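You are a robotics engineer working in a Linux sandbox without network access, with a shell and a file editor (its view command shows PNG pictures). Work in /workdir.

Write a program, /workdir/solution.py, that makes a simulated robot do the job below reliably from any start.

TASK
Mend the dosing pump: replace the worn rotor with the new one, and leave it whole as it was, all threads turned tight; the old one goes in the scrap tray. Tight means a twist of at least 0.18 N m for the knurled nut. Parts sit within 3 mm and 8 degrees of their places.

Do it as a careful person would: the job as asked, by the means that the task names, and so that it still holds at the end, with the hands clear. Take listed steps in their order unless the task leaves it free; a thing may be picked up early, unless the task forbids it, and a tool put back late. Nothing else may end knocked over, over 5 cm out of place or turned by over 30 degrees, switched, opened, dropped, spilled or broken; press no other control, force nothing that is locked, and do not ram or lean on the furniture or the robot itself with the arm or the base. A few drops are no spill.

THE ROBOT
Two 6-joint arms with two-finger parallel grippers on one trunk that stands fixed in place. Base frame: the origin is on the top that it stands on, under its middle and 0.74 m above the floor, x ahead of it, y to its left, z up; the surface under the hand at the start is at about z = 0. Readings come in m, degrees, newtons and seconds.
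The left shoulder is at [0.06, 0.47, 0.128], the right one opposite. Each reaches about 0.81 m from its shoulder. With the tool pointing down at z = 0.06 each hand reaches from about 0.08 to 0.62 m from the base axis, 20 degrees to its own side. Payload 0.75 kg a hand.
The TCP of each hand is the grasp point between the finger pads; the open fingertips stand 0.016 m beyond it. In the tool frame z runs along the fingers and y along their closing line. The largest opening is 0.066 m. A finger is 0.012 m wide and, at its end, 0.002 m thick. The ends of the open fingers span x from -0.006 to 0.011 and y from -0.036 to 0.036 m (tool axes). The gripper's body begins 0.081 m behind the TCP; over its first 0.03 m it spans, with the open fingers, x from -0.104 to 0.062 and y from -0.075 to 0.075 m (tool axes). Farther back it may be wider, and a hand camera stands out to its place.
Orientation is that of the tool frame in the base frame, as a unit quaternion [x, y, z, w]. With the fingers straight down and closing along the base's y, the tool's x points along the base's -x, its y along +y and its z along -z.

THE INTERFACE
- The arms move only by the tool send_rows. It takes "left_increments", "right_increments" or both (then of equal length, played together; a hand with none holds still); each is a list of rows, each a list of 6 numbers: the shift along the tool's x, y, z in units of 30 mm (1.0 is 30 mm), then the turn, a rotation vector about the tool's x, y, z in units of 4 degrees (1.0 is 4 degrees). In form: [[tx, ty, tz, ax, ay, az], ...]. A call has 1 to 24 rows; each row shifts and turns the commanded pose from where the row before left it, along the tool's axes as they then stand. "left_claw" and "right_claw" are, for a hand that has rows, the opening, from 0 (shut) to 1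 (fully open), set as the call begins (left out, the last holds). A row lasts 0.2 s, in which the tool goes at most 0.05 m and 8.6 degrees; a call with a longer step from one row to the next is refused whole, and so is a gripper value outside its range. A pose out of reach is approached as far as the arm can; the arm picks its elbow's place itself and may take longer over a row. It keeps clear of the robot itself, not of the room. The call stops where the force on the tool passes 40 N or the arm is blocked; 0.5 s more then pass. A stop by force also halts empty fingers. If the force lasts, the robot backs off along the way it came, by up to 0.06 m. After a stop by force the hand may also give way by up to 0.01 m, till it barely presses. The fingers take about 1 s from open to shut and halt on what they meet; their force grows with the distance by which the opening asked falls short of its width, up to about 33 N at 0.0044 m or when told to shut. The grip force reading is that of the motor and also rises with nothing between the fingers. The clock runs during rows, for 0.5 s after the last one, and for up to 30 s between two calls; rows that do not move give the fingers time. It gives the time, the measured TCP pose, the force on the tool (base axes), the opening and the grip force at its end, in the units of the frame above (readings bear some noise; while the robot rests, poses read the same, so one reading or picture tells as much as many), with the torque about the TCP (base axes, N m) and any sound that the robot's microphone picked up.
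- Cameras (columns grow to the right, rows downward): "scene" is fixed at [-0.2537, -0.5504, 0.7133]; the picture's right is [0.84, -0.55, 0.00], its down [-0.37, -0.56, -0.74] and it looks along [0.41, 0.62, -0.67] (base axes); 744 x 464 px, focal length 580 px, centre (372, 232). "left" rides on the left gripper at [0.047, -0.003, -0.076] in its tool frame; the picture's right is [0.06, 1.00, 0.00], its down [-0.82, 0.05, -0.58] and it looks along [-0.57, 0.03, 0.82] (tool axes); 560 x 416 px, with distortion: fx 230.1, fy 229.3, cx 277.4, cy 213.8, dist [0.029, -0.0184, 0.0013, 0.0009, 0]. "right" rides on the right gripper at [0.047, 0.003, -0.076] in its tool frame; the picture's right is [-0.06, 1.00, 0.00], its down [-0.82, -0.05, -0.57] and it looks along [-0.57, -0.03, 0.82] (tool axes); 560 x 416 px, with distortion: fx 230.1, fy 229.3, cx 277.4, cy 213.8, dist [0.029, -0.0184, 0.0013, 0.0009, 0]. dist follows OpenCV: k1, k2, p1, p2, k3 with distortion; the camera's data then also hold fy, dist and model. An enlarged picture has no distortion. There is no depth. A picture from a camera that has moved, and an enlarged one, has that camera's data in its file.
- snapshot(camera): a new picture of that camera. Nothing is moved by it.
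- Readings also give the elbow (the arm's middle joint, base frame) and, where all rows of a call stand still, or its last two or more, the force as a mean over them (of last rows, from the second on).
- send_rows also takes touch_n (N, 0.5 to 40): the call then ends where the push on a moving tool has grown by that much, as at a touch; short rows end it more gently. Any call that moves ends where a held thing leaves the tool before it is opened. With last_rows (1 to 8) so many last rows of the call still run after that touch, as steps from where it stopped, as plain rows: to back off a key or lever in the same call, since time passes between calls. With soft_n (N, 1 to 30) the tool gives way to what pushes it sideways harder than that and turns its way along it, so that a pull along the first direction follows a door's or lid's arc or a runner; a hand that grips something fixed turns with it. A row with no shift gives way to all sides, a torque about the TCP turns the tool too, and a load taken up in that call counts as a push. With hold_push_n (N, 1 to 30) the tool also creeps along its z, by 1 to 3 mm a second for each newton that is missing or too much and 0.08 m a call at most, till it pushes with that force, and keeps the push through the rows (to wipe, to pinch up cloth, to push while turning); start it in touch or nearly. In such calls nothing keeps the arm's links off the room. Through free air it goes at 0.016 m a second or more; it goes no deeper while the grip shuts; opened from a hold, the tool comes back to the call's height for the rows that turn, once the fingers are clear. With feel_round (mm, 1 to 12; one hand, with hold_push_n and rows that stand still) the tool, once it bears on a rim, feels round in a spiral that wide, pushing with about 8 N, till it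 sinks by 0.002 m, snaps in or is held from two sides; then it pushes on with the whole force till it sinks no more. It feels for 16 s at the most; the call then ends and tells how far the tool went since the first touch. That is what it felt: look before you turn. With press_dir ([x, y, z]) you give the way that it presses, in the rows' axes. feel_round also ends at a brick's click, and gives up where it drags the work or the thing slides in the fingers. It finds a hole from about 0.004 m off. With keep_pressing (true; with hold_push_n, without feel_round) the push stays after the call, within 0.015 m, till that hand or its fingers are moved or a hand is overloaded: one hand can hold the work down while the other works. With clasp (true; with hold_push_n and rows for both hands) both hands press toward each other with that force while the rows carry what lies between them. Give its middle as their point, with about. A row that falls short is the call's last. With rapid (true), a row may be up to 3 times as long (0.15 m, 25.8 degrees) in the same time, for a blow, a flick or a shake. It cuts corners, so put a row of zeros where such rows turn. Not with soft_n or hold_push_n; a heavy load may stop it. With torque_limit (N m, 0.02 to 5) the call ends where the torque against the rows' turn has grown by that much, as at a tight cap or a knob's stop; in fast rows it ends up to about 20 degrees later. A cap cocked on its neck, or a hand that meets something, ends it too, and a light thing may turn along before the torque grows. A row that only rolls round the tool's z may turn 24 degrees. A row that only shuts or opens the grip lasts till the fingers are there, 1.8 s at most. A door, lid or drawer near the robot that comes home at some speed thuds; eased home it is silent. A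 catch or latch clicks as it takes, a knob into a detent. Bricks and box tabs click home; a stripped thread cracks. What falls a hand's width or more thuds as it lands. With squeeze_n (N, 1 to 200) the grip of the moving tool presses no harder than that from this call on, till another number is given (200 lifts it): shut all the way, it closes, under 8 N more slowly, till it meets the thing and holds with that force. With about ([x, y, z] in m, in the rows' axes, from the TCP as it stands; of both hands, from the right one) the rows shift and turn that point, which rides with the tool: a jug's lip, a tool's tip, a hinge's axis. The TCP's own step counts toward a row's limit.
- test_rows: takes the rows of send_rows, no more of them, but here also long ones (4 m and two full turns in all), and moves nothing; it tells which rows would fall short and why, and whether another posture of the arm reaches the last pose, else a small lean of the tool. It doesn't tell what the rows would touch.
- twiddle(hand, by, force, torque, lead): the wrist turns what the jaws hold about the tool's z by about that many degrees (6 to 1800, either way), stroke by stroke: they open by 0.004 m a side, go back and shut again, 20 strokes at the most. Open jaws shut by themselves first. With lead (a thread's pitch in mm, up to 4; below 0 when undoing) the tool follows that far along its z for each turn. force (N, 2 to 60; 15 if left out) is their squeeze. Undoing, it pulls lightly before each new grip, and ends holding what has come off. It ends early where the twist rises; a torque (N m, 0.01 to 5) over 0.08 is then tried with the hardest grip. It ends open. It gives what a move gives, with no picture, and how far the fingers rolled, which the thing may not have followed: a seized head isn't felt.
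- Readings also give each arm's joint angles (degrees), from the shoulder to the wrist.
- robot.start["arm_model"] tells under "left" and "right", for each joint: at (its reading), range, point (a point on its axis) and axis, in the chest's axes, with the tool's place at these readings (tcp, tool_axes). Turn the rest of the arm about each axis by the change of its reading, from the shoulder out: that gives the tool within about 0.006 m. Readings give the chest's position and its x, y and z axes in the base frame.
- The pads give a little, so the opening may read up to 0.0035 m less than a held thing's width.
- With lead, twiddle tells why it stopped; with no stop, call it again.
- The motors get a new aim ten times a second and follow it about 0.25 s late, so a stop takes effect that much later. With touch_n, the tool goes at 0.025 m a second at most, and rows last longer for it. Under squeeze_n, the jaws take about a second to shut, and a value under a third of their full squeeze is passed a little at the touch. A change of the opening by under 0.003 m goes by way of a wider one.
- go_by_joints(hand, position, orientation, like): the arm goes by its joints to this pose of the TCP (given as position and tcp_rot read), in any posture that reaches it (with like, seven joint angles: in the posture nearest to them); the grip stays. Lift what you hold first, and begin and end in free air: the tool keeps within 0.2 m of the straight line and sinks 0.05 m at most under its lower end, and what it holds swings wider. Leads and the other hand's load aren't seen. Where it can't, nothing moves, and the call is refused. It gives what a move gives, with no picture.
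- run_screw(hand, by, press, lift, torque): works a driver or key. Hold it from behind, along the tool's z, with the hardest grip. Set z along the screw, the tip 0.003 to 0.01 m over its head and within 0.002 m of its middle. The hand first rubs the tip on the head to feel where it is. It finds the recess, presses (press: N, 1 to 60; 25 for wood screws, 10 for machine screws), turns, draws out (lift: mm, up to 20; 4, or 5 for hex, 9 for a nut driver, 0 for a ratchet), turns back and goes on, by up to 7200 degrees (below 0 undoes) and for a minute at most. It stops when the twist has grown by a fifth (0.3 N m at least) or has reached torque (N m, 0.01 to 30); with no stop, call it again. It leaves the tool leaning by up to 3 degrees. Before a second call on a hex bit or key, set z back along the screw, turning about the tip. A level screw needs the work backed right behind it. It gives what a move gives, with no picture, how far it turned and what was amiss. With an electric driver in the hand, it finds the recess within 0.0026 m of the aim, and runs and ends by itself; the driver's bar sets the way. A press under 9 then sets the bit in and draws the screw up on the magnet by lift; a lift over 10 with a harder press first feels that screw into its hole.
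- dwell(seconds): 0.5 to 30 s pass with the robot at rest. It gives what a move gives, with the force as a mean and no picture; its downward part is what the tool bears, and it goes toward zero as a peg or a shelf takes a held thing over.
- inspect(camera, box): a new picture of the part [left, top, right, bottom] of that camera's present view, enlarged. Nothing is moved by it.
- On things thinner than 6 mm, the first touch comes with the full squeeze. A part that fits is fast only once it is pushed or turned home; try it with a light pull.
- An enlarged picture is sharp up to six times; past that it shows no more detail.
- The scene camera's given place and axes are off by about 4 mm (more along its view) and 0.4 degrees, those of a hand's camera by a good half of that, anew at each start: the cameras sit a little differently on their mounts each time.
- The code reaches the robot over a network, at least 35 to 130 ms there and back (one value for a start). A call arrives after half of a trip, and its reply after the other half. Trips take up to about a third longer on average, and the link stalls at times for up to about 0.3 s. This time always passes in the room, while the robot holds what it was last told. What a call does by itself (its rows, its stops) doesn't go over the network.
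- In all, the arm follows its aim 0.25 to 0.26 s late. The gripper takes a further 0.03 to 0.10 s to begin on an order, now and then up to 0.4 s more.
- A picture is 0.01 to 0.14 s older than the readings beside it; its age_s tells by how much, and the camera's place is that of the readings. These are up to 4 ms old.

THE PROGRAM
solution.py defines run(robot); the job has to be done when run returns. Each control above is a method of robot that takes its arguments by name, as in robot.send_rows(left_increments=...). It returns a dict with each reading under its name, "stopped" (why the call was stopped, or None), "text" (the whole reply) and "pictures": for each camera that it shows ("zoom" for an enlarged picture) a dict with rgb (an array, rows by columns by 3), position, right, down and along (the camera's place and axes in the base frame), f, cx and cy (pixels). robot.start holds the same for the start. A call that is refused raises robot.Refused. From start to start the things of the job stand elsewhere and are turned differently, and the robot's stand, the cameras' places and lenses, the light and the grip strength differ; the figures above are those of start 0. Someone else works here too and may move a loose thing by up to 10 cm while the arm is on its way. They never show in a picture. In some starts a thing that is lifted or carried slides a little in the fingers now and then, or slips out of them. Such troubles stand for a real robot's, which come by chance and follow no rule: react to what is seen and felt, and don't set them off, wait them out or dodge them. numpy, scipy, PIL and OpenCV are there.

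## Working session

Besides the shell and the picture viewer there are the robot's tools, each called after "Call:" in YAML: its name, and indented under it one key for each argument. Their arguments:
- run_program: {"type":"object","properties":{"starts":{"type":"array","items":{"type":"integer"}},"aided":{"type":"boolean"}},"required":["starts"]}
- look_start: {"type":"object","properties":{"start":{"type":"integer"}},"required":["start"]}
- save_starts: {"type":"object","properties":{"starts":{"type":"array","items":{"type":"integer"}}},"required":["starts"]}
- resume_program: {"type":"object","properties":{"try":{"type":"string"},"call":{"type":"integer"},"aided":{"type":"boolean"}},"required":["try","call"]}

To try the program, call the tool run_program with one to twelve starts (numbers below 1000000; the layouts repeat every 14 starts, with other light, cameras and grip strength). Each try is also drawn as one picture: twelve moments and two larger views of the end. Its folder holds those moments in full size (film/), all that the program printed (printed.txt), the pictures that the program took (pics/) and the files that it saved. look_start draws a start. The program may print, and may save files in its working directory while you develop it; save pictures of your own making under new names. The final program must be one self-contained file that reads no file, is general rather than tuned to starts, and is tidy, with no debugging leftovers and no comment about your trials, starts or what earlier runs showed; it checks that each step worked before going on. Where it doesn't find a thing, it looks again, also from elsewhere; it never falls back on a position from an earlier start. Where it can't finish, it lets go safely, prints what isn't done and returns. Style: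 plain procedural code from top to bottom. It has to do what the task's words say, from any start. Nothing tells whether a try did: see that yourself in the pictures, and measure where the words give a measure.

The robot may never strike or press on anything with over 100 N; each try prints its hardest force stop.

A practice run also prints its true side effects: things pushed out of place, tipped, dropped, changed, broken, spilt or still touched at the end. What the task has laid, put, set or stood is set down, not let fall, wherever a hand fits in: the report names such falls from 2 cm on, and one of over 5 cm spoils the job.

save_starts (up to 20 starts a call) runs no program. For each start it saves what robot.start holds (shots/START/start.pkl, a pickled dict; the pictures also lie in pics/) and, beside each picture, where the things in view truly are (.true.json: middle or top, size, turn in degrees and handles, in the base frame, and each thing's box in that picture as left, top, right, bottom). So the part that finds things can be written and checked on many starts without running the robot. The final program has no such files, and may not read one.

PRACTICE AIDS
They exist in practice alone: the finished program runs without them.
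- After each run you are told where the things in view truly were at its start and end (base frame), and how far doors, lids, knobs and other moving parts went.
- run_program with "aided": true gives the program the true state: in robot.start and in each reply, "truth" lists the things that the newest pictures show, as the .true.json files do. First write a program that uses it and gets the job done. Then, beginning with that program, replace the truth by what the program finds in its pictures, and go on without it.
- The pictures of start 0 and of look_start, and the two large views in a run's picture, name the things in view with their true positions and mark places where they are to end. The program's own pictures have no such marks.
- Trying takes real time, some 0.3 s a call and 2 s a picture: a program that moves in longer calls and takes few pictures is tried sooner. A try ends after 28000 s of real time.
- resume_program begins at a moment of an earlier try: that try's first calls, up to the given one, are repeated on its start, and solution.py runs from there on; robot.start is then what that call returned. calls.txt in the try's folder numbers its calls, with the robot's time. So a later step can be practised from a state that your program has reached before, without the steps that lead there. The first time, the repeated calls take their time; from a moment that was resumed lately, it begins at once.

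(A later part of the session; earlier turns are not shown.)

Call:
run_program:
  starts: [0]
  aided: true

```text
start 0: the program ran to its end; ended at 163 s after 84 calls; force stops 0; side effects: none; picture: runs/009_start0/film.png
truly, at the start (base frame, m): dosing pump middle [0.133, 0.001, 0.05], turned -91.0 degrees; new rotor middle [0.183, 0.191, 0.02], turned -15.0 degrees; pump cover middle [0.133, 0.001, 0.094], turned -91.0 degrees; knurled nut middle [0.134, 0.047, 0.104], turned -91.0 degrees; knurled nut middle [0.133, -0.045, 0.104], turned -91.0 degrees; worn rotor middle [0.133, 0.001, 0.082], turned -91.0 degrees; scrap tray top [0.11, -0.239, 0.004], turned -113.0 degrees; dosing pump leaflet middle [0.373, -0.095, 0.133], turned -93.0 degrees; scrap tray middle [0.11, -0.239, 0.015], turned -113.0 degrees; spares tray middle [0.123, 0.287, 0.007], turned -98.0 degrees
truly, at the end (base frame, m): dosing pump middle [0.133, 0.002, 0.05], turned -91.0 degrees; new rotor middle [0.183, 0.191, 0.02], turned -15.0 degrees; pump cover middle [0.133, 0.002, 0.094], turned -91.0 degrees; knurled nut middle [0.134, 0.048, 0.11], turned -153.0 degrees; knurled nut middle [0.133, -0.044, 0.104], turned -91.0 degrees; worn rotor middle [0.134, 0.002, 0.082], turned -91.0 degrees; scrap tray top [0.11, -0.239, 0.004], turned -113.0 degrees; spares tray middle [0.123, 0.287, 0.007], turned -98.0 degrees; dosing pump leaflet middle [0.373, -0.095, 0.133], turned -93.0 degrees; scrap tray middle [0.11, -0.239, 0.015], turned -113.0 degrees
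1.0, 0)]
#30 t=0 checkpoint k1
#37 t=78.6 2 True 5 [-0.3  -0.17  0.78] [ 0.11 -0.11 -0.5 ] ([0.9, 0.5, 0.8], [-0.16, 0.12, -0.04], 24.8, 10.0)
#45 t=91.0 3 True 6 [ 0.21 -0.38 -1.33] [0.09 0.4  0.11] ([0.6, -3.0, 5.2], [0.45, 0.08, -0.05], 23.3, 9.8)
#46 t=0 meas True 0.49 [134.5 46.5 115.7 yaw -124.7 tilt 0.3] [ 0.13 -0.06  0.01] pump [132.9 1.1 0.0 yaw -91.0 tilt 0.0]
#46 t=0 nut [-46.0 0.0 89.0 yaw 0.0 tilt 0.0] 0.38 [([0.134, 0.047, 0.106], 8.0, 0), ([0.133, -0.045, 0.104], -91.0, 0)]
#46 t=0 checkpoint k3
#51 t=101.5 4 True 3 [-0.43  0.24 -0.18] [ 0.72 -0.8  -0.7 ] ([1.1, -3.5, 0.6], [-0.12, 0.11, 0.04], 23.7, 10.0)
#57 t=111.7 5 True 4 [-0.12 -0.34 -0.  ] [0.69 0.51 0.5 ] ([0.1, -0.2, -3.2], [0.12, 0.01, -0.08], 24.400000000000002, 9.8)
#58 t=0 meas True 0.46 [133.9 47.6 117.7 yaw -124.7 tilt 0.3] [-0.05  0.02 -0.15] pump [133.0 1.2 0.0 yaw -91.1 tilt 0.0]
#58 t=0 nut [-46.0 0.0 90.6 yaw -0.0 tilt 0.0] 0.43 [([0.134, 0.048, 0.107], 57.0, 0), ([0.133, -0.044, 0.104], -91.0, 0)]
#58 t=0 checkpoint k5
#60 t=119.2 6 True 0 [ 0.    0.49 -0.85] [-0.07 -1.39  0.49] ([0.1, -0.9, -0.2], [0.14, 0.19, 0.02], 24.8, 10.0)
#64 t=128.1 7 True 2 [-0.19 -0.3   0.95] [0.29 0.5  0.41] ([2.1, -4.9, 2.3], [0.13, -0.06, -0.08], 24.8, 9.8)
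#65 t=0 meas True 0.49 [133.8 48.0 120.4 yaw -125.0 tilt 0.3] [ 0.06 -0.11  0.2 ] pump [132.9 1.1 0.0 yaw -91.0 tilt 0.0]
#65 t=0 nut [-46.0 0.0 91.1 yaw 0.0 tilt 0.0] 0.37 [([0.134, 0.048, 0.108], 107.0, 0), ([0.133, -0.044, 0.104], -91.0, 0)]
#65 t=0 checkpoint k7
#71 t=138.5 8 True 4 [-0.45  0.02  1.27] [ 1.    0.01 -0.7 ] ([0.4, 6.8, 0.5], [-0.36, 0.07, 0.0], 25.0, 9.7)
#75 t=146.8 9 True 2 [-0.24 -0.19 -0.83] [0.89 0.71 0.6 ] ([1.0, -2.5, 3.0], [0.07, 0.1, -0.06], 23.400000000000002, 9.9)
#76 t=0 meas True 0.47 [134.5 47.7 119.1 yaw -125.0 tilt 0.2] [-0.04 -0.01  0.13] pump [133.0 1.0 0.0 yaw -91.0 tilt 0.0]
#76 t=0 nut [-46.0 -0.0 92.4 yaw 0.0 tilt 0.0] 0.38 [([0.134, 0.048, 0.109], 158.0, 0), ([0.133, -0.044, 0.104], -91.0, 0)]
#76 t=0 checkpoint k9
#80 t=155.8 10 True 2 [ 0.02 -0.54  0.98] [0.49 1.01 0.4 ] ([0.0, 1.6, -0.2], [-0.21, -0.04, -0.04], 25.1, 9.7)
#83 t=163.3 11 True 1 [ 0.21  0.04 -1.22] [-0.2  0.2 -0.2] ([-0.3, -0.2, 0.9], [0.31, -0.02, -0.03], 23.0, 9.5)
#84 t=0 meas True 0.49 [133.7 46.9 119.1 yaw -125.0 tilt 0.1] [0.03 0.08 0.02] pump [133.0 0.8 0.0 yaw -91.0 tilt 0.0]
#84 t=0 nut [-46.0 -0.0 93.0 yaw 0.0 tilt 0.1] 0.28 [([0.134, 0.048, 0.11], -153.0, 0), ([0.133, -0.044, 0.104], -91.0, 0)]
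#84 t=0 checkpoint k11
```

```bash
cd /workdir; grep -v checkpoint runs/009*/printed.txt | cut -c1-190 | head -40
```

```text
#4 t=0 mount True 0.9985308874574546 [-2.53  0.14  1.82  0.    0.   -0.  ]
#5 t=0 meas True 0.69 [124.8 -0.5 213.6 yaw 0.1 tilt 0.8] [ 1.31  0.75 -1.06] pump [133.0 1.0 0.0 yaw -91.0 tilt 0.0]
#7 t=0 meas True 0.59 [131.8 21.7 185.6 yaw 40.0 tilt 0.2] [0.32 0.18 0.01] pump [133.0 1.0 0.0 yaw -91.0 tilt 0.0]
#11 t=0 meas True 0.54 [133.3 47.4 148.4 yaw -125.3 tilt 0.4] [-0.96 -0.28  1.08] pump [133.0 1.0 0.0 yaw -91.0 tilt 0.0]
#19 t=0 meas True 0.47 [133.7 46.6 115.0 yaw -124.9 tilt 0.2] [-0.1  -0.69  0.11] pump [133.0 1.0 0.0 yaw -91.0 tilt 0.0]
#21 t=55.1 0 True 0 [-0.13 -0.36 -0.96] [0.58 0.81 1.31] ([1.0, -0.6, 0.3], [-0.15, -0.09, -0.07], 24.5, 32.8)
#29 t=67.0 1 True 6 [ 0.18 -0.27 -1.57] [ 0.12 -0.51 -1.71] ([1.0, -8.1, 0.4], [0.32, 0.21, 0.0], 22.700000000000003, 9.8)
#30 t=0 meas True 0.49 [134.4 46.0 112.0 yaw -124.5 tilt 0.5] [-0.05  0.13 -0.2 ] pump [133.1 1.0 0.0 yaw -90.9 tilt 0.0]
#30 t=0 nut [-46.0 0.1 88.4 yaw 0.0 tilt 0.1] 0.36 [([0.134, 0.047, 0.105], -41.0, 0), ([0.133, -0.045, 0.104], -91.0, 0)]
#37 t=78.6 2 True 5 [-0.3  -0.17  0.78] [ 0.11 -0.11 -0.5 ] ([0.9, 0.5, 0.8], [-0.16, 0.12, -0.04], 24.8, 10.0)
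#45 t=91.0 3 True 6 [ 0.21 -0.38 -1.33] [0.09 0.4  0.11] ([0.6, -3.0, 5.2], [0.45, 0.08, -0.05], 23.3, 9.8)
#46 t=0 meas True 0.49 [134.5 46.5 115.7 yaw -124.7 tilt 0.3] [ 0.13 -0.06  0.01] pump [132.9 1.1 0.0 yaw -91.0 tilt 0.0]
#46 t=0 nut [-46.0 0.0 89.0 yaw 0.0 tilt 0.0] 0.38 [([0.134, 0.047, 0.106], 8.0, 0), ([0.133, -0.045, 0.104], -91.0, 0)]
#51 t=101.5 4 True 3 [-0.43  0.24 -0.18] [ 0.72 -0.8  -0.7 ] ([1.1, -3.5, 0.6], [-0.12, 0.11, 0.04], 23.7, 10.0)
#57 t=111.7 5 True 4 [-0.12 -0.34 -0.  ] [0.69 0.51 0.5 ] ([0.1, -0.2, -3.2], [0.12, 0.01, -0.08], 24.400000000000002, 9.8)
#58 t=0 meas True 0.46 [133.9 47.6 117.7 yaw -124.7 tilt 0.3] [-0.05  0.02 -0.15] pump [133.0 1.2 0.0 yaw -91.1 tilt 0.0]
#58 t=0 nut [-46.0 0.0 90.6 yaw -0.0 tilt 0.0] 0.43 [([0.134, 0.048, 0.107], 57.0, 0), ([0.133, -0.044, 0.104], -91.0, 0)]
#60 t=119.2 6 True 0 [ 0.    0.49 -0.85] [-0.07 -1.39  0.49] ([0.1, -0.9, -0.2], [0.14, 0.19, 0.02], 24.8, 10.0)
#64 t=128.1 7 True 2 [-0.19 -0.3   0.95] [0.29 0.5  0.41] ([2.1, -4.9, 2.3], [0.13, -0.06, -0.08], 24.8, 9.8)
#65 t=0 meas True 0.49 [133.8 48.0 120.4 yaw -125.0 tilt 0.3] [ 0.06 -0.11  0.2 ] pump [132.9 1.1 0.0 yaw -91.0 tilt 0.0]
#65 t=0 nut [-46.0 0.0 91.1 yaw 0.0 tilt 0.0] 0.37 [([0.134, 0.048, 0.108], 107.0, 0), ([0.133, -0.044, 0.104], -91.0, 0)]
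#71 t=138.5 8 True 4 [-0.45  0.02  1.27] [ 1.    0.01 -0.7 ] ([0.4, 6.8, 0.5], [-0.36, 0.07, 0.0], 25.0, 9.7)
#75 t=146.8 9 True 2 [-0.24 -0.19 -0.83] [0.89 0.71 0.6 ] ([1.0, -2.5, 3.0], [0.07, 0.1, -0.06], 23.400000000000002, 9.9)
#76 t=0 meas True 0.47 [134.5 47.7 119.1 yaw -125.0 tilt 0.2] [-0.04 -0.01  0.13] pump [133.0 1.0 0.0 yaw -91.0 tilt 0.0]
#76 t=0 nut [-46.0 -0.0 92.4 yaw 0.0 tilt 0.0] 0.38 [([0.134, 0.048, 0.109], 158.0, 0), ([0.133, -0.044, 0.104], -91.0, 0)]
#80 t=155.8 10 True 2 [ 0.02 -0.54  0.98] [0.49 1.01 0.4 ] ([0.0, 1.6, -0.2], [-0.21, -0.04, -0.04], 25.1, 9.7)
#83 t=163.3 11 True 1 [ 0.21  0.04 -1.22] [-0.2  0.2 -0.2] ([-0.3, -0.2, 0.9], [0.31, -0.02, -0.03], 23.0, 9.5)
#84 t=0 meas True 0.49 [133.7 46.9 119.1 yaw -125.0 tilt 0.1] [0.03 0.08 0.02] pump [133.0 0.8 0.0 yaw -91.0 tilt 0.0]
#84 t=0 nut [-46.0 -0.0 93.0 yaw 0.0 tilt 0.1] 0.28 [([0.134, 0.048, 0.11], -153.0, 0), ([0.133, -0.044, 0.104], -91.0, 0)]
```

```bash
cd /workdir; ls; ls dev runs; wc -l dev/*.py
```

```text
__pycache__
dev
mont.py
pics
runs
shots
solution.py
start0
dev:
ba1.pkl
ba2.pkl
build.sh
dbg.py
e1.py
e2.py
e3.py
e4.py
geo.py
lib0.py
p1_geom.py
p2_vision.py
p3_arm.py
t1.py
t2.py
t3.py
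t4.py
t5.py
vis.py
x1.py
x2.py

runs:
002_start1
003_start0
004_start4
005_start4
006_start4
007_start4
008_start0
009_start0
   45 dev/dbg.py
   30 dev/e1.py
   39 dev/e2.py
   49 dev/e3.py
   36 dev/e4.py
   72 dev/geo.py
   39 dev/lib0.py
  129 dev/p1_geom.py
  144 dev/p2_vision.py
  214 dev/p3_arm.py
   12 dev/t1.py
   23 dev/t2.py
   12 dev/t3.py
   19 dev/t4.py
   32 dev/t5.py
  115 dev/vis.py
   28 dev/x1.py
   34 dev/x2.py
 1072 total
```

```bash
cd /workdir/dev; cat p1_geom.py p2_vision.py
```

```text
"""Mend the dosing pump: nuts off, cover off, swap the rotor, cover on, nuts tight.

Lengths are in mm. A pose is a 4 x 4 matrix in the base frame. Things are found by fitting
the edges of simple solid models to pictures. The pump, which is fixed and level, also serves
to measure how far each hand truly lies from its readings.
"""
from types import SimpleNamespace as Record

import cv2
import numpy as np
from numpy.linalg import inv, norm
from scipy.spatial import ConvexHull
from scipy.spatial.transform import Rotation


class Trouble(Exception):
    """A step that could not be done."""


# ---------------------------------------------------------------- poses

def twist(v):
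    """Pose from a shift and a rotation vector."""
    pose = np.eye(4)
    pose[:3, :3] = cv2.Rodrigues(np.array(v[3:], float))[0]
    pose[:3, 3] = v[:3]
    return pose


def untwist(pose):
    return np.r_[pose[:3, 3], Rotation.from_matrix(pose[:3, :3]).as_rotvec()]


def at(x=0, y=0, z=0, yaw=0):
    return twist([x, y, z, 0, 0, np.radians(yaw)])


def tipped(about_x=0, about_y=0):
    return twist([0, 0, 0, np.radians(about_x), np.radians(about_y), 0])


def from_axes(position, axes):
    return twist(np.r_[position, Rotation.from_matrix(np.transpose(axes)).as_rotvec()])


def apply(pose, points):
    return points @ pose[:3, :3].T + pose[:3, 3]


def yaw_of(pose):
    return np.degrees(np.arctan2(-pose[0, 1], pose[1, 1]))


def tilt_of(pose):
    return np.degrees(np.arccos(np.clip(pose[2, 2], -1, 1)))


def gap(a, b):
    """Level distance between two poses."""
    return norm(a[:2, 3] - b[:2, 3])


DOWN = tipped(about_y=180)


# ---------------------------------------------------------------- models

def lathe(profile, x=0, y=0, sides=32):
    """Corners of a round solid with this (radius, height) profile."""
    a = np.arange(sides) * 2 * np.pi / sides
    return np.vstack([np.c_[x + r * np.cos(a), y + r * np.sin(a), np.full(sides, z)] for r, z in profile])


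def block(half_x, half_y, heights, corner=0):
    """Corners of a box, with its upright edges rounded by `corner`."""
    angles = np.radians([15, 75, 105, 165, 195, 255, 285, 345] if corner else [45, 135, 225, 315])
    c, s = np.cos(angles), np.sin(angles)
    x = np.sign(c) * (half_x - corner) + corner * c
    y = np.sign(s) * (half_y - corner) + corner * s
    return np.vstack([np.c_[x, y, np.full(len(x), z)] for z in heights])


def model(solids=(), glass=(), loops=(), hiders=()):
    """Edge model of convex parts. Glass hides nothing, hiders show no edge, loops are bare edges."""
    ends, normals, planes = [np.zeros((0, 2, 3))], [np.zeros((0, 2, 3))], []
    for points in [*solids, *glass]:
        hull = ConvexHull(points)
        face, k = np.nonzero(hull.neighbors > np.arange(len(hull.neighbors))[:, None])
        pair = hull.equations[np.c_[face, hull.neighbors[face, k]], :3]
        bent = (pair[:, 0] * pair[:, 1]).sum(1) < 0.9995
        ends.append(points[np.c_[hull.simplices[face, (k + 1) % 3], hull.simplices[face, (k + 2) % 3]]][bent])
        normals.append(pair[bent])
    for points in loops:
        ends.append(np.stack([points, np.roll(points, -1, 0)], 1)[:len(points) if len(points) > 2 else 1])
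        normals.append(np.zeros_like(ends[-1]))
    for points in [*solids, *hiders]:
        planes.append(np.unique(ConvexHull(points).equations.round(4), axis=0))
    return Record(ends=np.vstack(ends), normals=np.vstack(normals), planes=planes,
                  corners=np.vstack([*solids, *glass, *loops, *hiders]))


STUD_X, STUD_TOP, COVER_Z, NUT_Z, ROTOR_Z = 46, 100, 84, 88, 66


def pump_model():
    solids = [np.vstack([block(56, 46, [4, 62], 3), block(54, 44, [64.8], 3)]),
              lathe([(36.8, 64), (36.8, COVER_Z)], sides=48)]
    loops = [block(85, 60, [4]), lathe([(31.05, COVER_Z)], sides=48)]
    for side in (-1, 1):
        solids.append(lathe([(8.8, 64), (8.8, COVER_Z)], x=side * STUD_X))
        for profile in ([(5.75, 20), (5.75, 45.9)], [(4, 45.9), (4, 53.5), (3.2, 59)]):
            p = lathe(profile, sides=24)
            solids.append(np.c_[p[:, 0] + side * 20, -p[:, 2], p[:, 1] + 75.5])
        loops += [lathe([(3.2, 5.5)], side * 73.2, y, 16) for y in (-47, 47)]
    return model(solids, loops=loops)


def finger_corners(opening, back, margin=0):
    """Both fingers in the tool frame, from their tips to `back` mm behind the tips."""
    tip = np.array([[-1, 0, 15.5], [8.8, 0, 15.5], [8.8, 1.5, 15.5], [-1, 1.5, 15.5]])
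    spread = np.array([[-0.344, 0.089, -1], [0.21, 0.089, -1], [0.21, 0.403, -1], [-0.344, 0.403, -1]])
    tip = tip + margin * np.array([[-1, -1, 1], [1, -1, 1], [1, 1, 1], [-1, 1, 1]])
    corners = np.vstack([tip, tip + back * spread]) + [0, opening / 2, 0]
    return [corners, corners * [1, -1, 1]]


PUMP = pump_model()
NUT = model([lathe([(6.55, 0), (6.55, 20.3)]), lathe([(12.45, 20.3), (12.45, 30.3)])])
COVER = model(glass=[block(57, 38, [0, 4])])


# ---------------------------------------------------------------- seeing

def prepared(shot, pose):
    """A picture with its camera's pose and its edge maps."""
    rgb = shot['rgb'].astype(np.float32)
    fine = np.sqrt(cv2.GaussianBlur(rgb, (0, 0), 0.9) + 4)
    rough = cv2.GaussianBlur(fine, (0, 0), 1.2)
    gx, gy = cv2.Sobel(rough, -1, 1, 0) / 8, cv2.Sobel(rough, -1, 0, 1) / 8
    strength = (gx * gx + gy * gy).sum(2) + 0.09 ** 2
    grain = np.dstack([(gx * gx - gy * gy).sum(2) / strength, 2 * (gx * gy).sum(2) / strength])
    return Record(rgb=rgb, pose=pose, f=shot['f'], centre=np.array([shot['cx'], shot['cy']]) - 0.5,
                  size=np.array(rgb.shape[1::-1]), hiders=[], grain=cv2.GaussianBlur(grain, (0, 0), 1),
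                  gx=cv2.Sobel(fine, -1, 1, 0) / 8, gy=cv2.Sobel(fine, -1, 0, 1) / 8)


def pixels(pic, points):
    seen = apply(inv(pic.pose), points)
    return seen[..., :2] / np.maximum(seen[..., 2:], 1) * pic.f + pic.centre


def on_level(pic, uv, z):
    """Where the rays through these pixels meet the level z."""
    rays = np.c_[(np.atleast_2d(uv) - pic.centre) / pic.f, np.ones(len(np.atleast_2d(uv)))] @ pic.pose[:3, :3].T
    return pic.pose[:3, 3] + rays * ((z - pic.pose[2, 3]) / np.minimum(rays[:, 2:], -1e-3))


def sample(image, uv):
    return cv2.remap(image, uv.astype(np.float32), None, cv2.INTER_LINEAR)


def placed(shape, pose):
    """The planes of a model's solids in the base frame."""
    return [planes @ inv(pose) for planes in shape.planes]


def hidden(solids, eye, points):
    points = points + 0.5 * (eye - points) / norm(eye - points, axis=1, keepdims=True)
    covered = np.zeros(len(points), bool)
    for planes in solids:
        start = points @ planes[:, :3].T + planes[:, 3] + 0.1
        slope = planes[:, :3] @ eye + planes[:, 3] + 0.1 - start
        crossing = -start / np.where(np.abs(slope) < 1e-9, 1e-9, slope)
        enter = np.where(slope < 0, crossing, 0).max(1).clip(0, None)
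        covered |= enter < np.where(slope >= 0, crossing, 1).min(1).clip(None, 1)
    return covered


def outline(pic, shape, pose, step=4):
    """Points on the edges of a model that the picture should show, with the edges' normals in it."""
    eye = pic.pose[:3, 3]
    facing = np.einsum('ijk,ik->ij', shape.normals, apply(inv(pose), eye) - shape.ends[:, 0]) >= 0
    sharp = (shape.normals[:, 0] * shape.normals[:, 1]).sum(1) < 0.6
    ends = apply(pose, shape.ends[(facing[:, 0] != facing[:, 1]) | (facing.all(1) & sharp)])
    along = np.diff(pixels(pic, ends), axis=1)[:, 0]
    length = norm(along, axis=1).clip(1e-6, 2000)
    marks = np.arange(step / 2, length.sum(), step)
    k = np.searchsorted(np.cumsum(length), marks)
    points = ends[k, 1] + (ends[k, 0] - ends[k, 1]) * ((np.cumsum(length)[k] - marks) / length[k])[:, None]
    uv = pixels(pic, points)
    shown = ((uv > 3) & (uv < pic.size - 4)).all(1)
    shown[shown] = ~hidden(placed(shape, pose) + pic.hiders, eye, points[shown])
    along = along[k[shown]]
    return points[shown], along[:, ::-1] * [-1, 1] / norm(along, axis=1, keepdims=True)


def nearest_edges(pic, uv, normals, reach):
    """Offset along each normal to the likeliest edge, and how clear that edge is (0 to 1)."""
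    steps = np.arange(-reach, reach + 0.01, 0.5)
    n = normals[:, None]
    t = n[..., ::-1] * [1, -1]
    lines = [uv[:, None] + n * steps[:, None] + t * aside for aside in (-1.5, 0, 1.5)]
    gx, gy = (sum(sample(g, line) for line in lines) / 3 for g in (pic.gx, pic.gy))
    edge = (norm(gx * n[..., :1] + gy * n[..., 1:], axis=2) - 1.5 * norm(gx * t[..., :1] + gy * t[..., 1:], axis=2))
    before, here, after = edge[:, :-2], edge[:, 1:-1], edge[:, 2:]
    peak = np.where((here >= before) & (here > after), here.clip(0), 0)
    best = (peak / (peak + 0.3) * np.exp(-1.4 * (steps[1:-1] / reach) ** 2)).argmax(1)
    k = np.arange(len(uv)), best
    between = (before[k] - after[k]) / np.minimum(before[k] - 2 * here[k] + after[k], -1e-6)
    return steps[best + 1] + 0.25 * between.clip(-1, 1), peak[k] ** 2 / (peak[k] ** 2 + 0.01)


def spread(shift, lift, tilt, yaw):
    """Covariance of a pose in its own axes, from mm and degrees."""
    return np.diag(np.r_[shift, shift, lift, np.radians([tilt, tilt, yaw])] ** 2)


def fit(pic, shapes, guess, doubt, reaches=(8, 6, 4, 3, 2, 2)):
    """Refine a pose till the edges of `shapes` (pairs of model and pose in it) lie on the picture's."""
    pose, prior = guess, inv(doubt)
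    for reach in reaches:
        view = Record(**{**vars(pic), 'hiders': pic.hiders + [p for s, o in shapes for p in placed(s, pose @ o)]})
        points, normals = map(np.vstack, zip(*[outline(view, s, pose @ o) for s, o in shapes]))
        if len(points) < 25:
            return Record(pose=guess, doubt=doubt, score=0)
        offset, clear = nearest_edges(pic, pixels(pic, points), normals, reach)
        seen = apply(inv(pic.pose), points)
        pull = np.c_[normals, -(normals * seen[:, :2]).sum(1) / seen[:, 2]] * (pic.f / seen[:, 2:])
        pull = pull @ (inv(pic.pose) @ pose)[:3, :3]
        slope = np.c_[pull, np.cross(apply(inv(pose), points), pull)]
        step, away = np.zeros(6), untwist(inv(guess) @ pose)
        for _ in range(6):
            weight = clear / (1 + ((offset - slope @ step) / (0.25 * reach)) ** 2) ** 2 / 4
            known = slope.T @ (slope * weight[:, None]) + prior
            step = np.linalg.solve(known, slope.T @ (weight * offset) - prior @ away)
        pose = pose @ twist(step)
    return Record(pose=pose, doubt=inv(known), score=np.mean(clear * (np.abs(offset - slope @ step) < 1)))


def slide(pic, shapes, guess, shifts):
    """The shift of a pose (in base axes) at which its edges agree best with the picture."""
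    points, normals = map(np.vstack, zip(*[outline(pic, s, guess @ o, 7) for s, o in shapes]))
    if len(points) < 12:
        return 0, guess
    grain = sample(pic.grain, pixels(pic, points + shifts[:, None]))
    wanted = np.c_[normals[:, 0] ** 2 - normals[:, 1] ** 2, 2 * normals[:, 0] * normals[:, 1]]
    scores = np.einsum('ijk,jk->i', grain, wanted) / len(points)
    return scores.max(), at(*shifts[scores.argmax()]) @ guess


def grid(reach, step):
    x, y = np.meshgrid(*[np.arange(-reach, reach + 1e-6, step)] * 2)
    return np.c_[x.ravel(), y.ravel(), np.zeros(x.size)]


def search(pic, shapes, guesses, reach, doubt, keep=3):
    """Best fit from several guesses, each of which may be off by `reach` mm on the level."""
    step = max(2.5 * norm(guesses[0][:3, 3] - pic.pose[:3, 3]) / pic.f, reach / 30)
    tries = sorted((slide(pic, shapes, guess, grid(reach, step)) for guess in guesses), key=lambda t: -t[0])
    return max((fit(pic, shapes, pose, doubt) for _, pose in tries[:keep]), key=lambda found: found.score)


def enlarge(robot, camera, lens, points, margin=8):
    """A new picture of the part of a camera's view in which these points lie."""
    uv = pixels(lens, points).clip(0, lens.size)
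    half = lens.size / 2 * np.clip(((np.ptp(uv, axis=0) + 2 * margin) / lens.size).max(), 1 / 5, 1)
    middle = ((uv.min(0) + uv.max(0)) / 2).clip(half, lens.size - half)
    reply = robot.inspect(camera=camera, box=[int(round(v)) for v in (*(middle - half), *(middle + half))])
    return prepared(reply['pictures']['zoom'], lens.pose)


def camera_pose(shot):
    return from_axes(np.array(shot['position']) * 1000, [shot['right'], shot['down'], shot['along']])
```

```bash
cd /workdir/dev; cat p3_arm.py dbg.py x2.py build.sh
```

```text
# ---------------------------------------------------------------- the arms

JOINTS = [0, 1, 3, 4, 5, 6]
DEAD_BAND = np.radians([0.18, 0.85, 0.3, 0.12, 0.22, 0.18])
FULL_OPENING = 66


def new_hand(cell, name):
    start = cell.robot.start
    arm, chest = start['arm_model'][name], np.array(start['chest position'])
    axes = np.array(arm['axis'])[JOINTS]
    hand = Record(cell=cell, name=name, zero=np.radians(arm['at'])[JOINTS], limits=np.radians(arm['range'])[JOINTS],
                  points=(np.array(arm['point'])[JOINTS] + chest) * 1000, axes=axes / norm(axes, axis=1, keepdims=True),
                  tool=from_axes((arm['tcp'] + chest) * 1000, arm['tool_axes']),
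                  error=np.zeros(9), doubt=np.diag(np.r_[np.radians([3] * 6), 8, 8, 8] ** 2),
                  measured_at=None, held=None, grasp=None, claw=FULL_OPENING)
    note(hand, start)
    hand.aim = hand.q
    hand.lens = prepared(start['pictures'][name], None)
    hand.mount = inv(forward(hand, hand.q)[0]) @ camera_pose(start['pictures'][name])
    return hand


def forward(hand, q):
    """Tool pose and Jacobian at these joint angles."""
    pose, axes, points = np.eye(4), [], []
    for axis, point, angle in zip(hand.axes, hand.points, q - hand.zero):
        axes.append(pose[:3, :3] @ axis)
        points.append(apply(pose, point))
        pose = pose @ twist(np.r_[point, axis * angle]) @ at(*-point)
    pose = pose @ hand.tool
    return pose, np.vstack([np.cross(axes, pose[:3, 3] - np.array(points)).T, np.transpose(axes)])


def solve(hand, pose, q):
    """Joint angles near q for this pose, or None."""
    scale = np.r_[[1 / 300] * 3, 1, 1, 1]
    for _ in range(40):
        here, slope = forward(hand, q)
        miss = np.r_[pose[:3, 3] - here[:3, 3], untwist(pose @ inv(here))[3:]] * scale
        if norm(miss) < 1e-5:
            return q
        step = np.linalg.lstsq(slope * scale[:, None], miss, rcond=1e-4)[0]
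        q = q + step * min(1, 0.4 / np.abs(step).max())
    return None


def note(hand, reply):
    """Take over the readings of a reply."""
    pose = twist(np.r_[np.array(reply[hand.name + '_position']) * 1000,
                       Rotation.from_quat(reply[hand.name + '_tcp_rot']).as_rotvec()])
    q = np.radians(reply[hand.name + '_joint angles'])[JOINTS]
    finer = solve(hand, pose, q)
    hand.q = q if finer is None else finer
    hand.opening = reply[hand.name + '_opening'] * 1000
    hand.reply = reply
    return reply


def tool_pose(hand, q=None):
    """Where the tool truly is at these readings."""
    return at(*hand.error[6:]) @ forward(hand, (hand.q if q is None else q) + hand.error[:6])[0]


def posture(hand, pose, near=None):
    """The readings at which the tool truly has this pose, or None if it is out of reach."""
    if near is None:
        here, there = (p[:2, 3] - hand.points[0, :2] for p in (hand.tool, pose))
        swing = np.angle(complex(*there) / complex(*here)) * hand.axes[0, 2]
        near = np.r_[hand.zero[0] + swing, np.radians([15, 85, 0, 80, 0])]
    q = solve(hand, at(*-hand.error[6:]) @ pose, near + hand.error[:6])
    if q is None:
        return None
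    q = (q - hand.error[:6] + np.pi) % (2 * np.pi) - np.pi
    room = np.radians([3, 3, 15, 3, 3, 3])
    return q if (q > hand.limits[:, 0] + room).all() and (q < hand.limits[:, 1] - room).all() else None


def send(hand, rows, **options):
    return note(hand, hand.cell.robot.send_rows(**{hand.name + '_increments': np.array(rows, float).tolist()}, **options))


def drive(hand, path, **options):
    """Play a list of joint readings.

    Friction holds each joint anywhere within a dead band round its aim. So each aim leads by that
    band, on the side that the joint moves to.
    """
    for first in range(0, len(path), 20):
        was, slack = hand.q, np.clip(hand.aim - hand.q, -DEAD_BAND, DEAD_BAND)
        aims = [was + slack]
        for q in path[first:first + 20]:
            slack = np.where(np.abs(q - was) > np.radians(0.04), DEAD_BAND * np.sign(q - was), slack)
            aims.append(q + slack)
            was = q
        reply = send(hand, rows_between(hand, aims), **options)
        hand.aim = hand.q if reply['stopped'] else hand.q + np.clip(aims[-1] - hand.q, -DEAD_BAND, DEAD_BAND)
        if reply['stopped']:
            break
    return reply


def rows_between(hand, aims):
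    poses = [forward(hand, q)[0] for q in aims]
    return [untwist(inv(a) @ b) / np.r_[[30] * 3, [np.radians(4)] * 3] for a, b in zip(poses, poses[1:])]


def relax(hand):
    """The row that sets the aim back to where the hand stands, lest the joints creep on."""
    rows = rows_between(hand, [hand.aim, hand.q])
    hand.aim = hand.q
    return rows


def roll(hand, degrees, width, squeeze=200, speed=22, **options):
    """Set the fingers, then turn the wrist alone."""
    count = int(abs(degrees) / speed) + 1
    rows = relax(hand) + [[0] * 6] * (4 if width == 0 else 2) + [[0, 0, 0, 0, 0, degrees / count / 4]] * count
    hand.claw = width
    reply = send(hand, rows, squeeze_n=squeeze, **{hand.name + '_claw': width / FULL_OPENING}, **options)
    hand.aim = np.r_[(hand.q if reply['stopped'] else hand.aim)[:5], hand.q[5]]
    return reply


def line(hand, goal, step):
    """Joint readings along a straight line to the goal."""
    start, end = tool_pose(hand), posture(hand, goal)
    if end is None:
        raise Trouble(f'a pose is out of the reach of the {hand.name} hand')
    turn = np.degrees(np.abs(end - hand.q))
    count = int(max(norm(goal[:3, 3] - start[:3, 3]) / step, (turn[0] + turn[5]) / 6, turn[3:5].sum() / 4)) + 1
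    path = []
    for share in np.arange(1, count + 1) / count:
        near = hand.q + share * (end - hand.q)
        pose = tool_pose(hand, near)
        pose[:3, 3] = start[:3, 3] + share * (goal[:3, 3] - start[:3, 3])
        q = posture(hand, pose, near)
        path.append(near if q is None else q)
    return path


def move(hand, goal, step=22, **options):
    return drive(hand, line(hand, goal, step), **options)


def settle(hand, goal, within=0.5, tries=12):
    """Nudge the tool till it stands at the goal."""
    for _ in range(tries):
        miss = untwist(inv(goal) @ tool_pose(hand))
        if norm(miss[:2]) < within and abs(miss[2]) < 1 + within and np.degrees(norm(miss[3:])) < 0.4 + within:
            return True
        move(hand, goal, step=8)
    return False


def set_claw(hand, width, squeeze=200):
    hand.claw = width
    return send(hand, relax(hand) + [[0] * 6] * 5, squeeze_n=squeeze, **{hand.name + '_claw': float(np.clip(width / FULL_OPENING, 0, 1))})


def look(hand, points, margin=8):
    """A picture of these points from the hand's camera."""
    hand.lens.pose = tool_pose(hand) @ hand.mount
    pic = enlarge(hand.cell.robot, hand.name, hand.lens, points, margin)
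    pic.hiders = placed(model(hiders=finger_corners(hand.opening, 75, 1)), tool_pose(hand))
    return pic


def measure_mount(hand):
    """Find where the camera sits on the hand from the outline of the fingers."""
    fingers = finger_corners(hand.opening, 30)
    shape = model(loops=[corners[list(edge)] for corners in fingers for edge in ((0, 1), (1, 2), (0, 4), (2, 6))])
    tool = tool_pose(hand)
    pic = look(hand, apply(tool, np.vstack(finger_corners(hand.opening, 15))), 15)
    pic.hiders = []
    guesses = [tool @ at(z=z) for z in (-5, -2.5, 0, 2.5, 5)]
    found = search(pic, [(shape, at())], guesses, 8, spread(4, 4, 0.15, 0.25))
    if found.score > 0.6:
        hand.mount = inv(found.pose) @ pic.pose
    return found.score > 0.6


def measure_hand(hand, pic):
    """Correct the hand's error from the way the pump shows in a picture."""
    cell, tool = hand.cell, tool_pose(hand)
    first = hand.measured_at is None
    drift = np.radians(0.08) + (0 if first else 0.01 * np.abs(hand.q - hand.measured_at))
    doubt = hand.doubt + np.diag(np.r_[drift * np.ones(6), 0.3, 0.3, 0.3] ** 2)
    slope = np.c_[forward(hand, hand.q + hand.error[:6])[1], np.eye(6, 3)]
    slope[:3] += np.cross(slope[3:].T, cell.pump[:3, 3] - tool[:3, 3]).T
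    slope = -np.kron(np.eye(2), cell.pump[:3, :3].T) @ slope
    expected = slope @ doubt @ slope.T + cell.pump_doubt
    shapes = [(PUMP, at())] + [(part.shape, part.seat) for part in cell.parts if part.seated and part.shape is NUT]
    if first:
        guesses = [cell.pump @ at(z=70) @ tipped(a, b) @ at(z=-70, yaw=yaw)
                   for a in (-5, -2, 2, 5) for b in (-5, -2, 2, 5) for yaw in (-6, -2, 2, 6)]
        found = search(pic, shapes, guesses, 45, spread(20, 20, 4, 4), keep=8)
    else:
        found = max(fit(pic, shapes, cell.pump, expected), search(pic, shapes, [cell.pump], 8, expected),
                    key=lambda f: f.score)
    if found.score < 0.45:
        return False
    slid = cell.pump_doubt @ inv(expected) @ untwist(inv(cell.pump) @ found.pose)
    cell.pump = cell.pump @ at(slid[0], slid[1], 0, np.degrees(slid[5]))
    for _ in range(4):
        seen = tool_pose(hand) @ inv(tool) @ found.pose
        hand.error = hand.error + doubt @ slope.T @ np.linalg.solve(slope @ doubt @ slope.T, untwist(inv(cell.pump) @ seen))
    gain = doubt @ slope.T @ inv(expected)
    hand.doubt = doubt - gain @ (expected - found.doubt) @ gain.T
    cell.pump_doubt = spread(0.05, 0, 0, 0.05)
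    hand.measured_at = hand.q
    return True


# ---------------------------------------------------------------- DEV ONLY
import pickle, time, os, sys, traceback
np.set_printoptions(precision=2, suppress=True, linewidth=170)
D = Record(calls=0, n=0, reply=None, t0=time.time(), base=0)
class Spy:
    def __init__(s, robot): s.r = robot; s.start = robot.start; s.Refused = robot.Refused; D.reply = robot.start
    def __getattr__(s, name):
        def f(**k):
            r = getattr(s.r, name)(**k); D.calls += 1; D.reply = r
            if r.get('stopped') or name == 'twiddle' or 'feel_round' in k or 'hold_push_n' in k:
                extra = [l for l in r['text'].split('\n') if not l.startswith(('left_', 'right_', 'chest', 'clock', 'left joints', 'right joints'))]
                print(f'  #{D.calls} {name}', {a: b for a, b in k.items() if 'incr' not in a}, extra)
            return r
        return f
def say(*a): print(f'#{D.calls} t={D.reply.get("clock", 0)}', *a, flush=True)
def truth(name, r=None):
    return [t for t in (r or D.reply).get('truth', []) if t['name'] == name and 'centre' in t]
def fmt(T): return f'[{T[0,3]:.1f} {T[1,3]:.1f} {T[2,3]:.1f} yaw {yaw_of(T):.1f} tilt {min(tilt_of(T),180-tilt_of(T)):.1f}]'
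def overlay(pic, shapes, pose, tag):
    im = (255 * (pic.rgb / 255) ** 0.8).astype(np.uint8).copy()
    view = Record(**{**vars(pic), 'hiders': pic.hiders + [p for s, o in shapes for p in placed(s, pose @ o)]})
    for s, o in shapes:
        for u in pixels(pic, outline(view, s, pose @ o, 5)[0]).round().astype(int): im[u[1], u[0]] = (255, 0, 0); im[u[1], u[0]+1] = (255, 0, 0)
    cv2.putText(im, tag, (4, 14), 0, 0.5, (0, 255, 0), 1)
    D.n += 1; cv2.imwrite(f'o{D.calls:04d}_{D.n:03d}.jpg', im[..., ::-1], [1, 92])
def keep(pic, tag, **more):
    pickle.dump(dict(rgb=pic.rgb.astype(np.uint8), pose=pic.pose, f=pic.f, cx=pic.centre[0] + .5, cy=pic.centre[1] + .5, hiders=pic.hiders, truth=D.reply.get('truth'), **more), open(f'k{D.calls:04d}_{tag}.pkl', 'wb'))
def checkpoint(cell, tag):
    robot = cell.robot; cell.robot = None
    names = {id(v): k for k, v in globals().items() if isinstance(v, Record) and k.isupper()}
    class P(pickle.Pickler):
        def persistent_id(s, o): return names.get(id(o))
    P(open(f'ck_{tag}.pkl', 'wb')).dump((cell, D.calls)); cell.robot = robot; say('checkpoint', tag)
def restore(robot, path):
    class U(pickle.Unpickler):
        def persistent_load(s, k): return globals()[k]
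    cell, D.calls = U(open(path, 'rb')).load(); cell.robot = robot
    for hand in cell.hands: note(hand, robot.start)
    return cell
_search = search
def search(pic, shapes, guesses, reach, doubt, keep=3):
    f = _search(pic, shapes, guesses, reach, doubt, keep); overlay(pic, shapes, f.pose, f'{f.score:.2f}'); D.found = f
    return f
def run(robot):
    robot = Spy(robot)
    t = truth('dosing pump')[0]
    cell = Record(robot=robot, pump=at(t['centre'][0]*1000, t['centre'][1]*1000, 0, t['yaw']), pump_doubt=np.zeros((6, 6)))
    cell.parts = [Record(shape=NUT, seat=at(s*46, 0, 88), seated=True) for s in (-1, 1)]
    cell.hands = L, R = [new_hand(cell, n) for n in ('left', 'right')]
    move(R, at(260, -380, 270) @ DOWN)
    P = cell.pump; px, py = P[:2, 3]
    move(L, at(px, py, 260) @ DOWN); move(L, at(px-10, py, 215) @ DOWN)
    m0 = L.mount; say('mount', measure_mount(L), D.found.score, untwist(L.mount @ inv(m0)))
    def meas():
        pic = look(L, apply(cell.pump, PUMP.corners), 40 if L.measured_at is None else 8); T0 = tool_pose(L)
        say('meas', measure_hand(L, pic), round(D.found.score, 2), fmt(tool_pose(L)), tool_pose(L)[:3, 3] - T0[:3, 3], 'pump', fmt(cell.pump))
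        return pic
    meas()
    move(L, at(px, py+20, 185, 40) @ DOWN); meas()
    part = cell.parts[0]; z = 0
    def goal(yaw): return at(*(cell.pump @ part.seat)[:2, 3], 116 + z, yaw) @ DOWN
    set_claw(L, 36)
    move(L, at(z=28) @ goal(-125)); meas()
    settle(L, at(z=28) @ goal(-125)); move(L, goal(-125), step=5); settle(L, goal(-125)); meas()
    checkpoint(cell, 'a')
    for k in range(22):
        c = D.calls; ok = settle(L, goal(-125), 0.6); c = D.calls - c; T0 = tool_pose(L)
        r = roll(L, -205, 0, squeeze=200 if k == 0 else 12); T1 = tool_pose(L); f = r['left_wrist_force'], r['left_moment'], L.opening, r['left_grasp_force']
        r = roll(L, 205, 35)
        say(k, ok, c, T0[:3, 3] - goal(0)[:3, 3], T1[:3, 3] - T0[:3, 3], f)
        if k % 2 == 1:
            cell.pump_doubt = spread(1.5, 0, 0, 1)
            part.seat = at(-46, 0, 88 + z); pic = meas()
            fd = fit(pic, [(NUT, at())], cell.pump @ part.seat, spread(0.3, 3, 0.5, 1)); z = fd.pose[2, 3] - 88
            say('nut', fmt(inv(cell.pump) @ fd.pose), round(fd.score, 2), [(t['centre'], t['yaw'], t['tilt']) for t in truth('knurled nut')])
            checkpoint(cell, f'k{k}')
            if fd.score < 0.3: break
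#!/bin/bash
cd /workdir/dev; cat p[0-9]_*.py "$@" > ../solution.py; python3 -m py_compile ../solution.py
```

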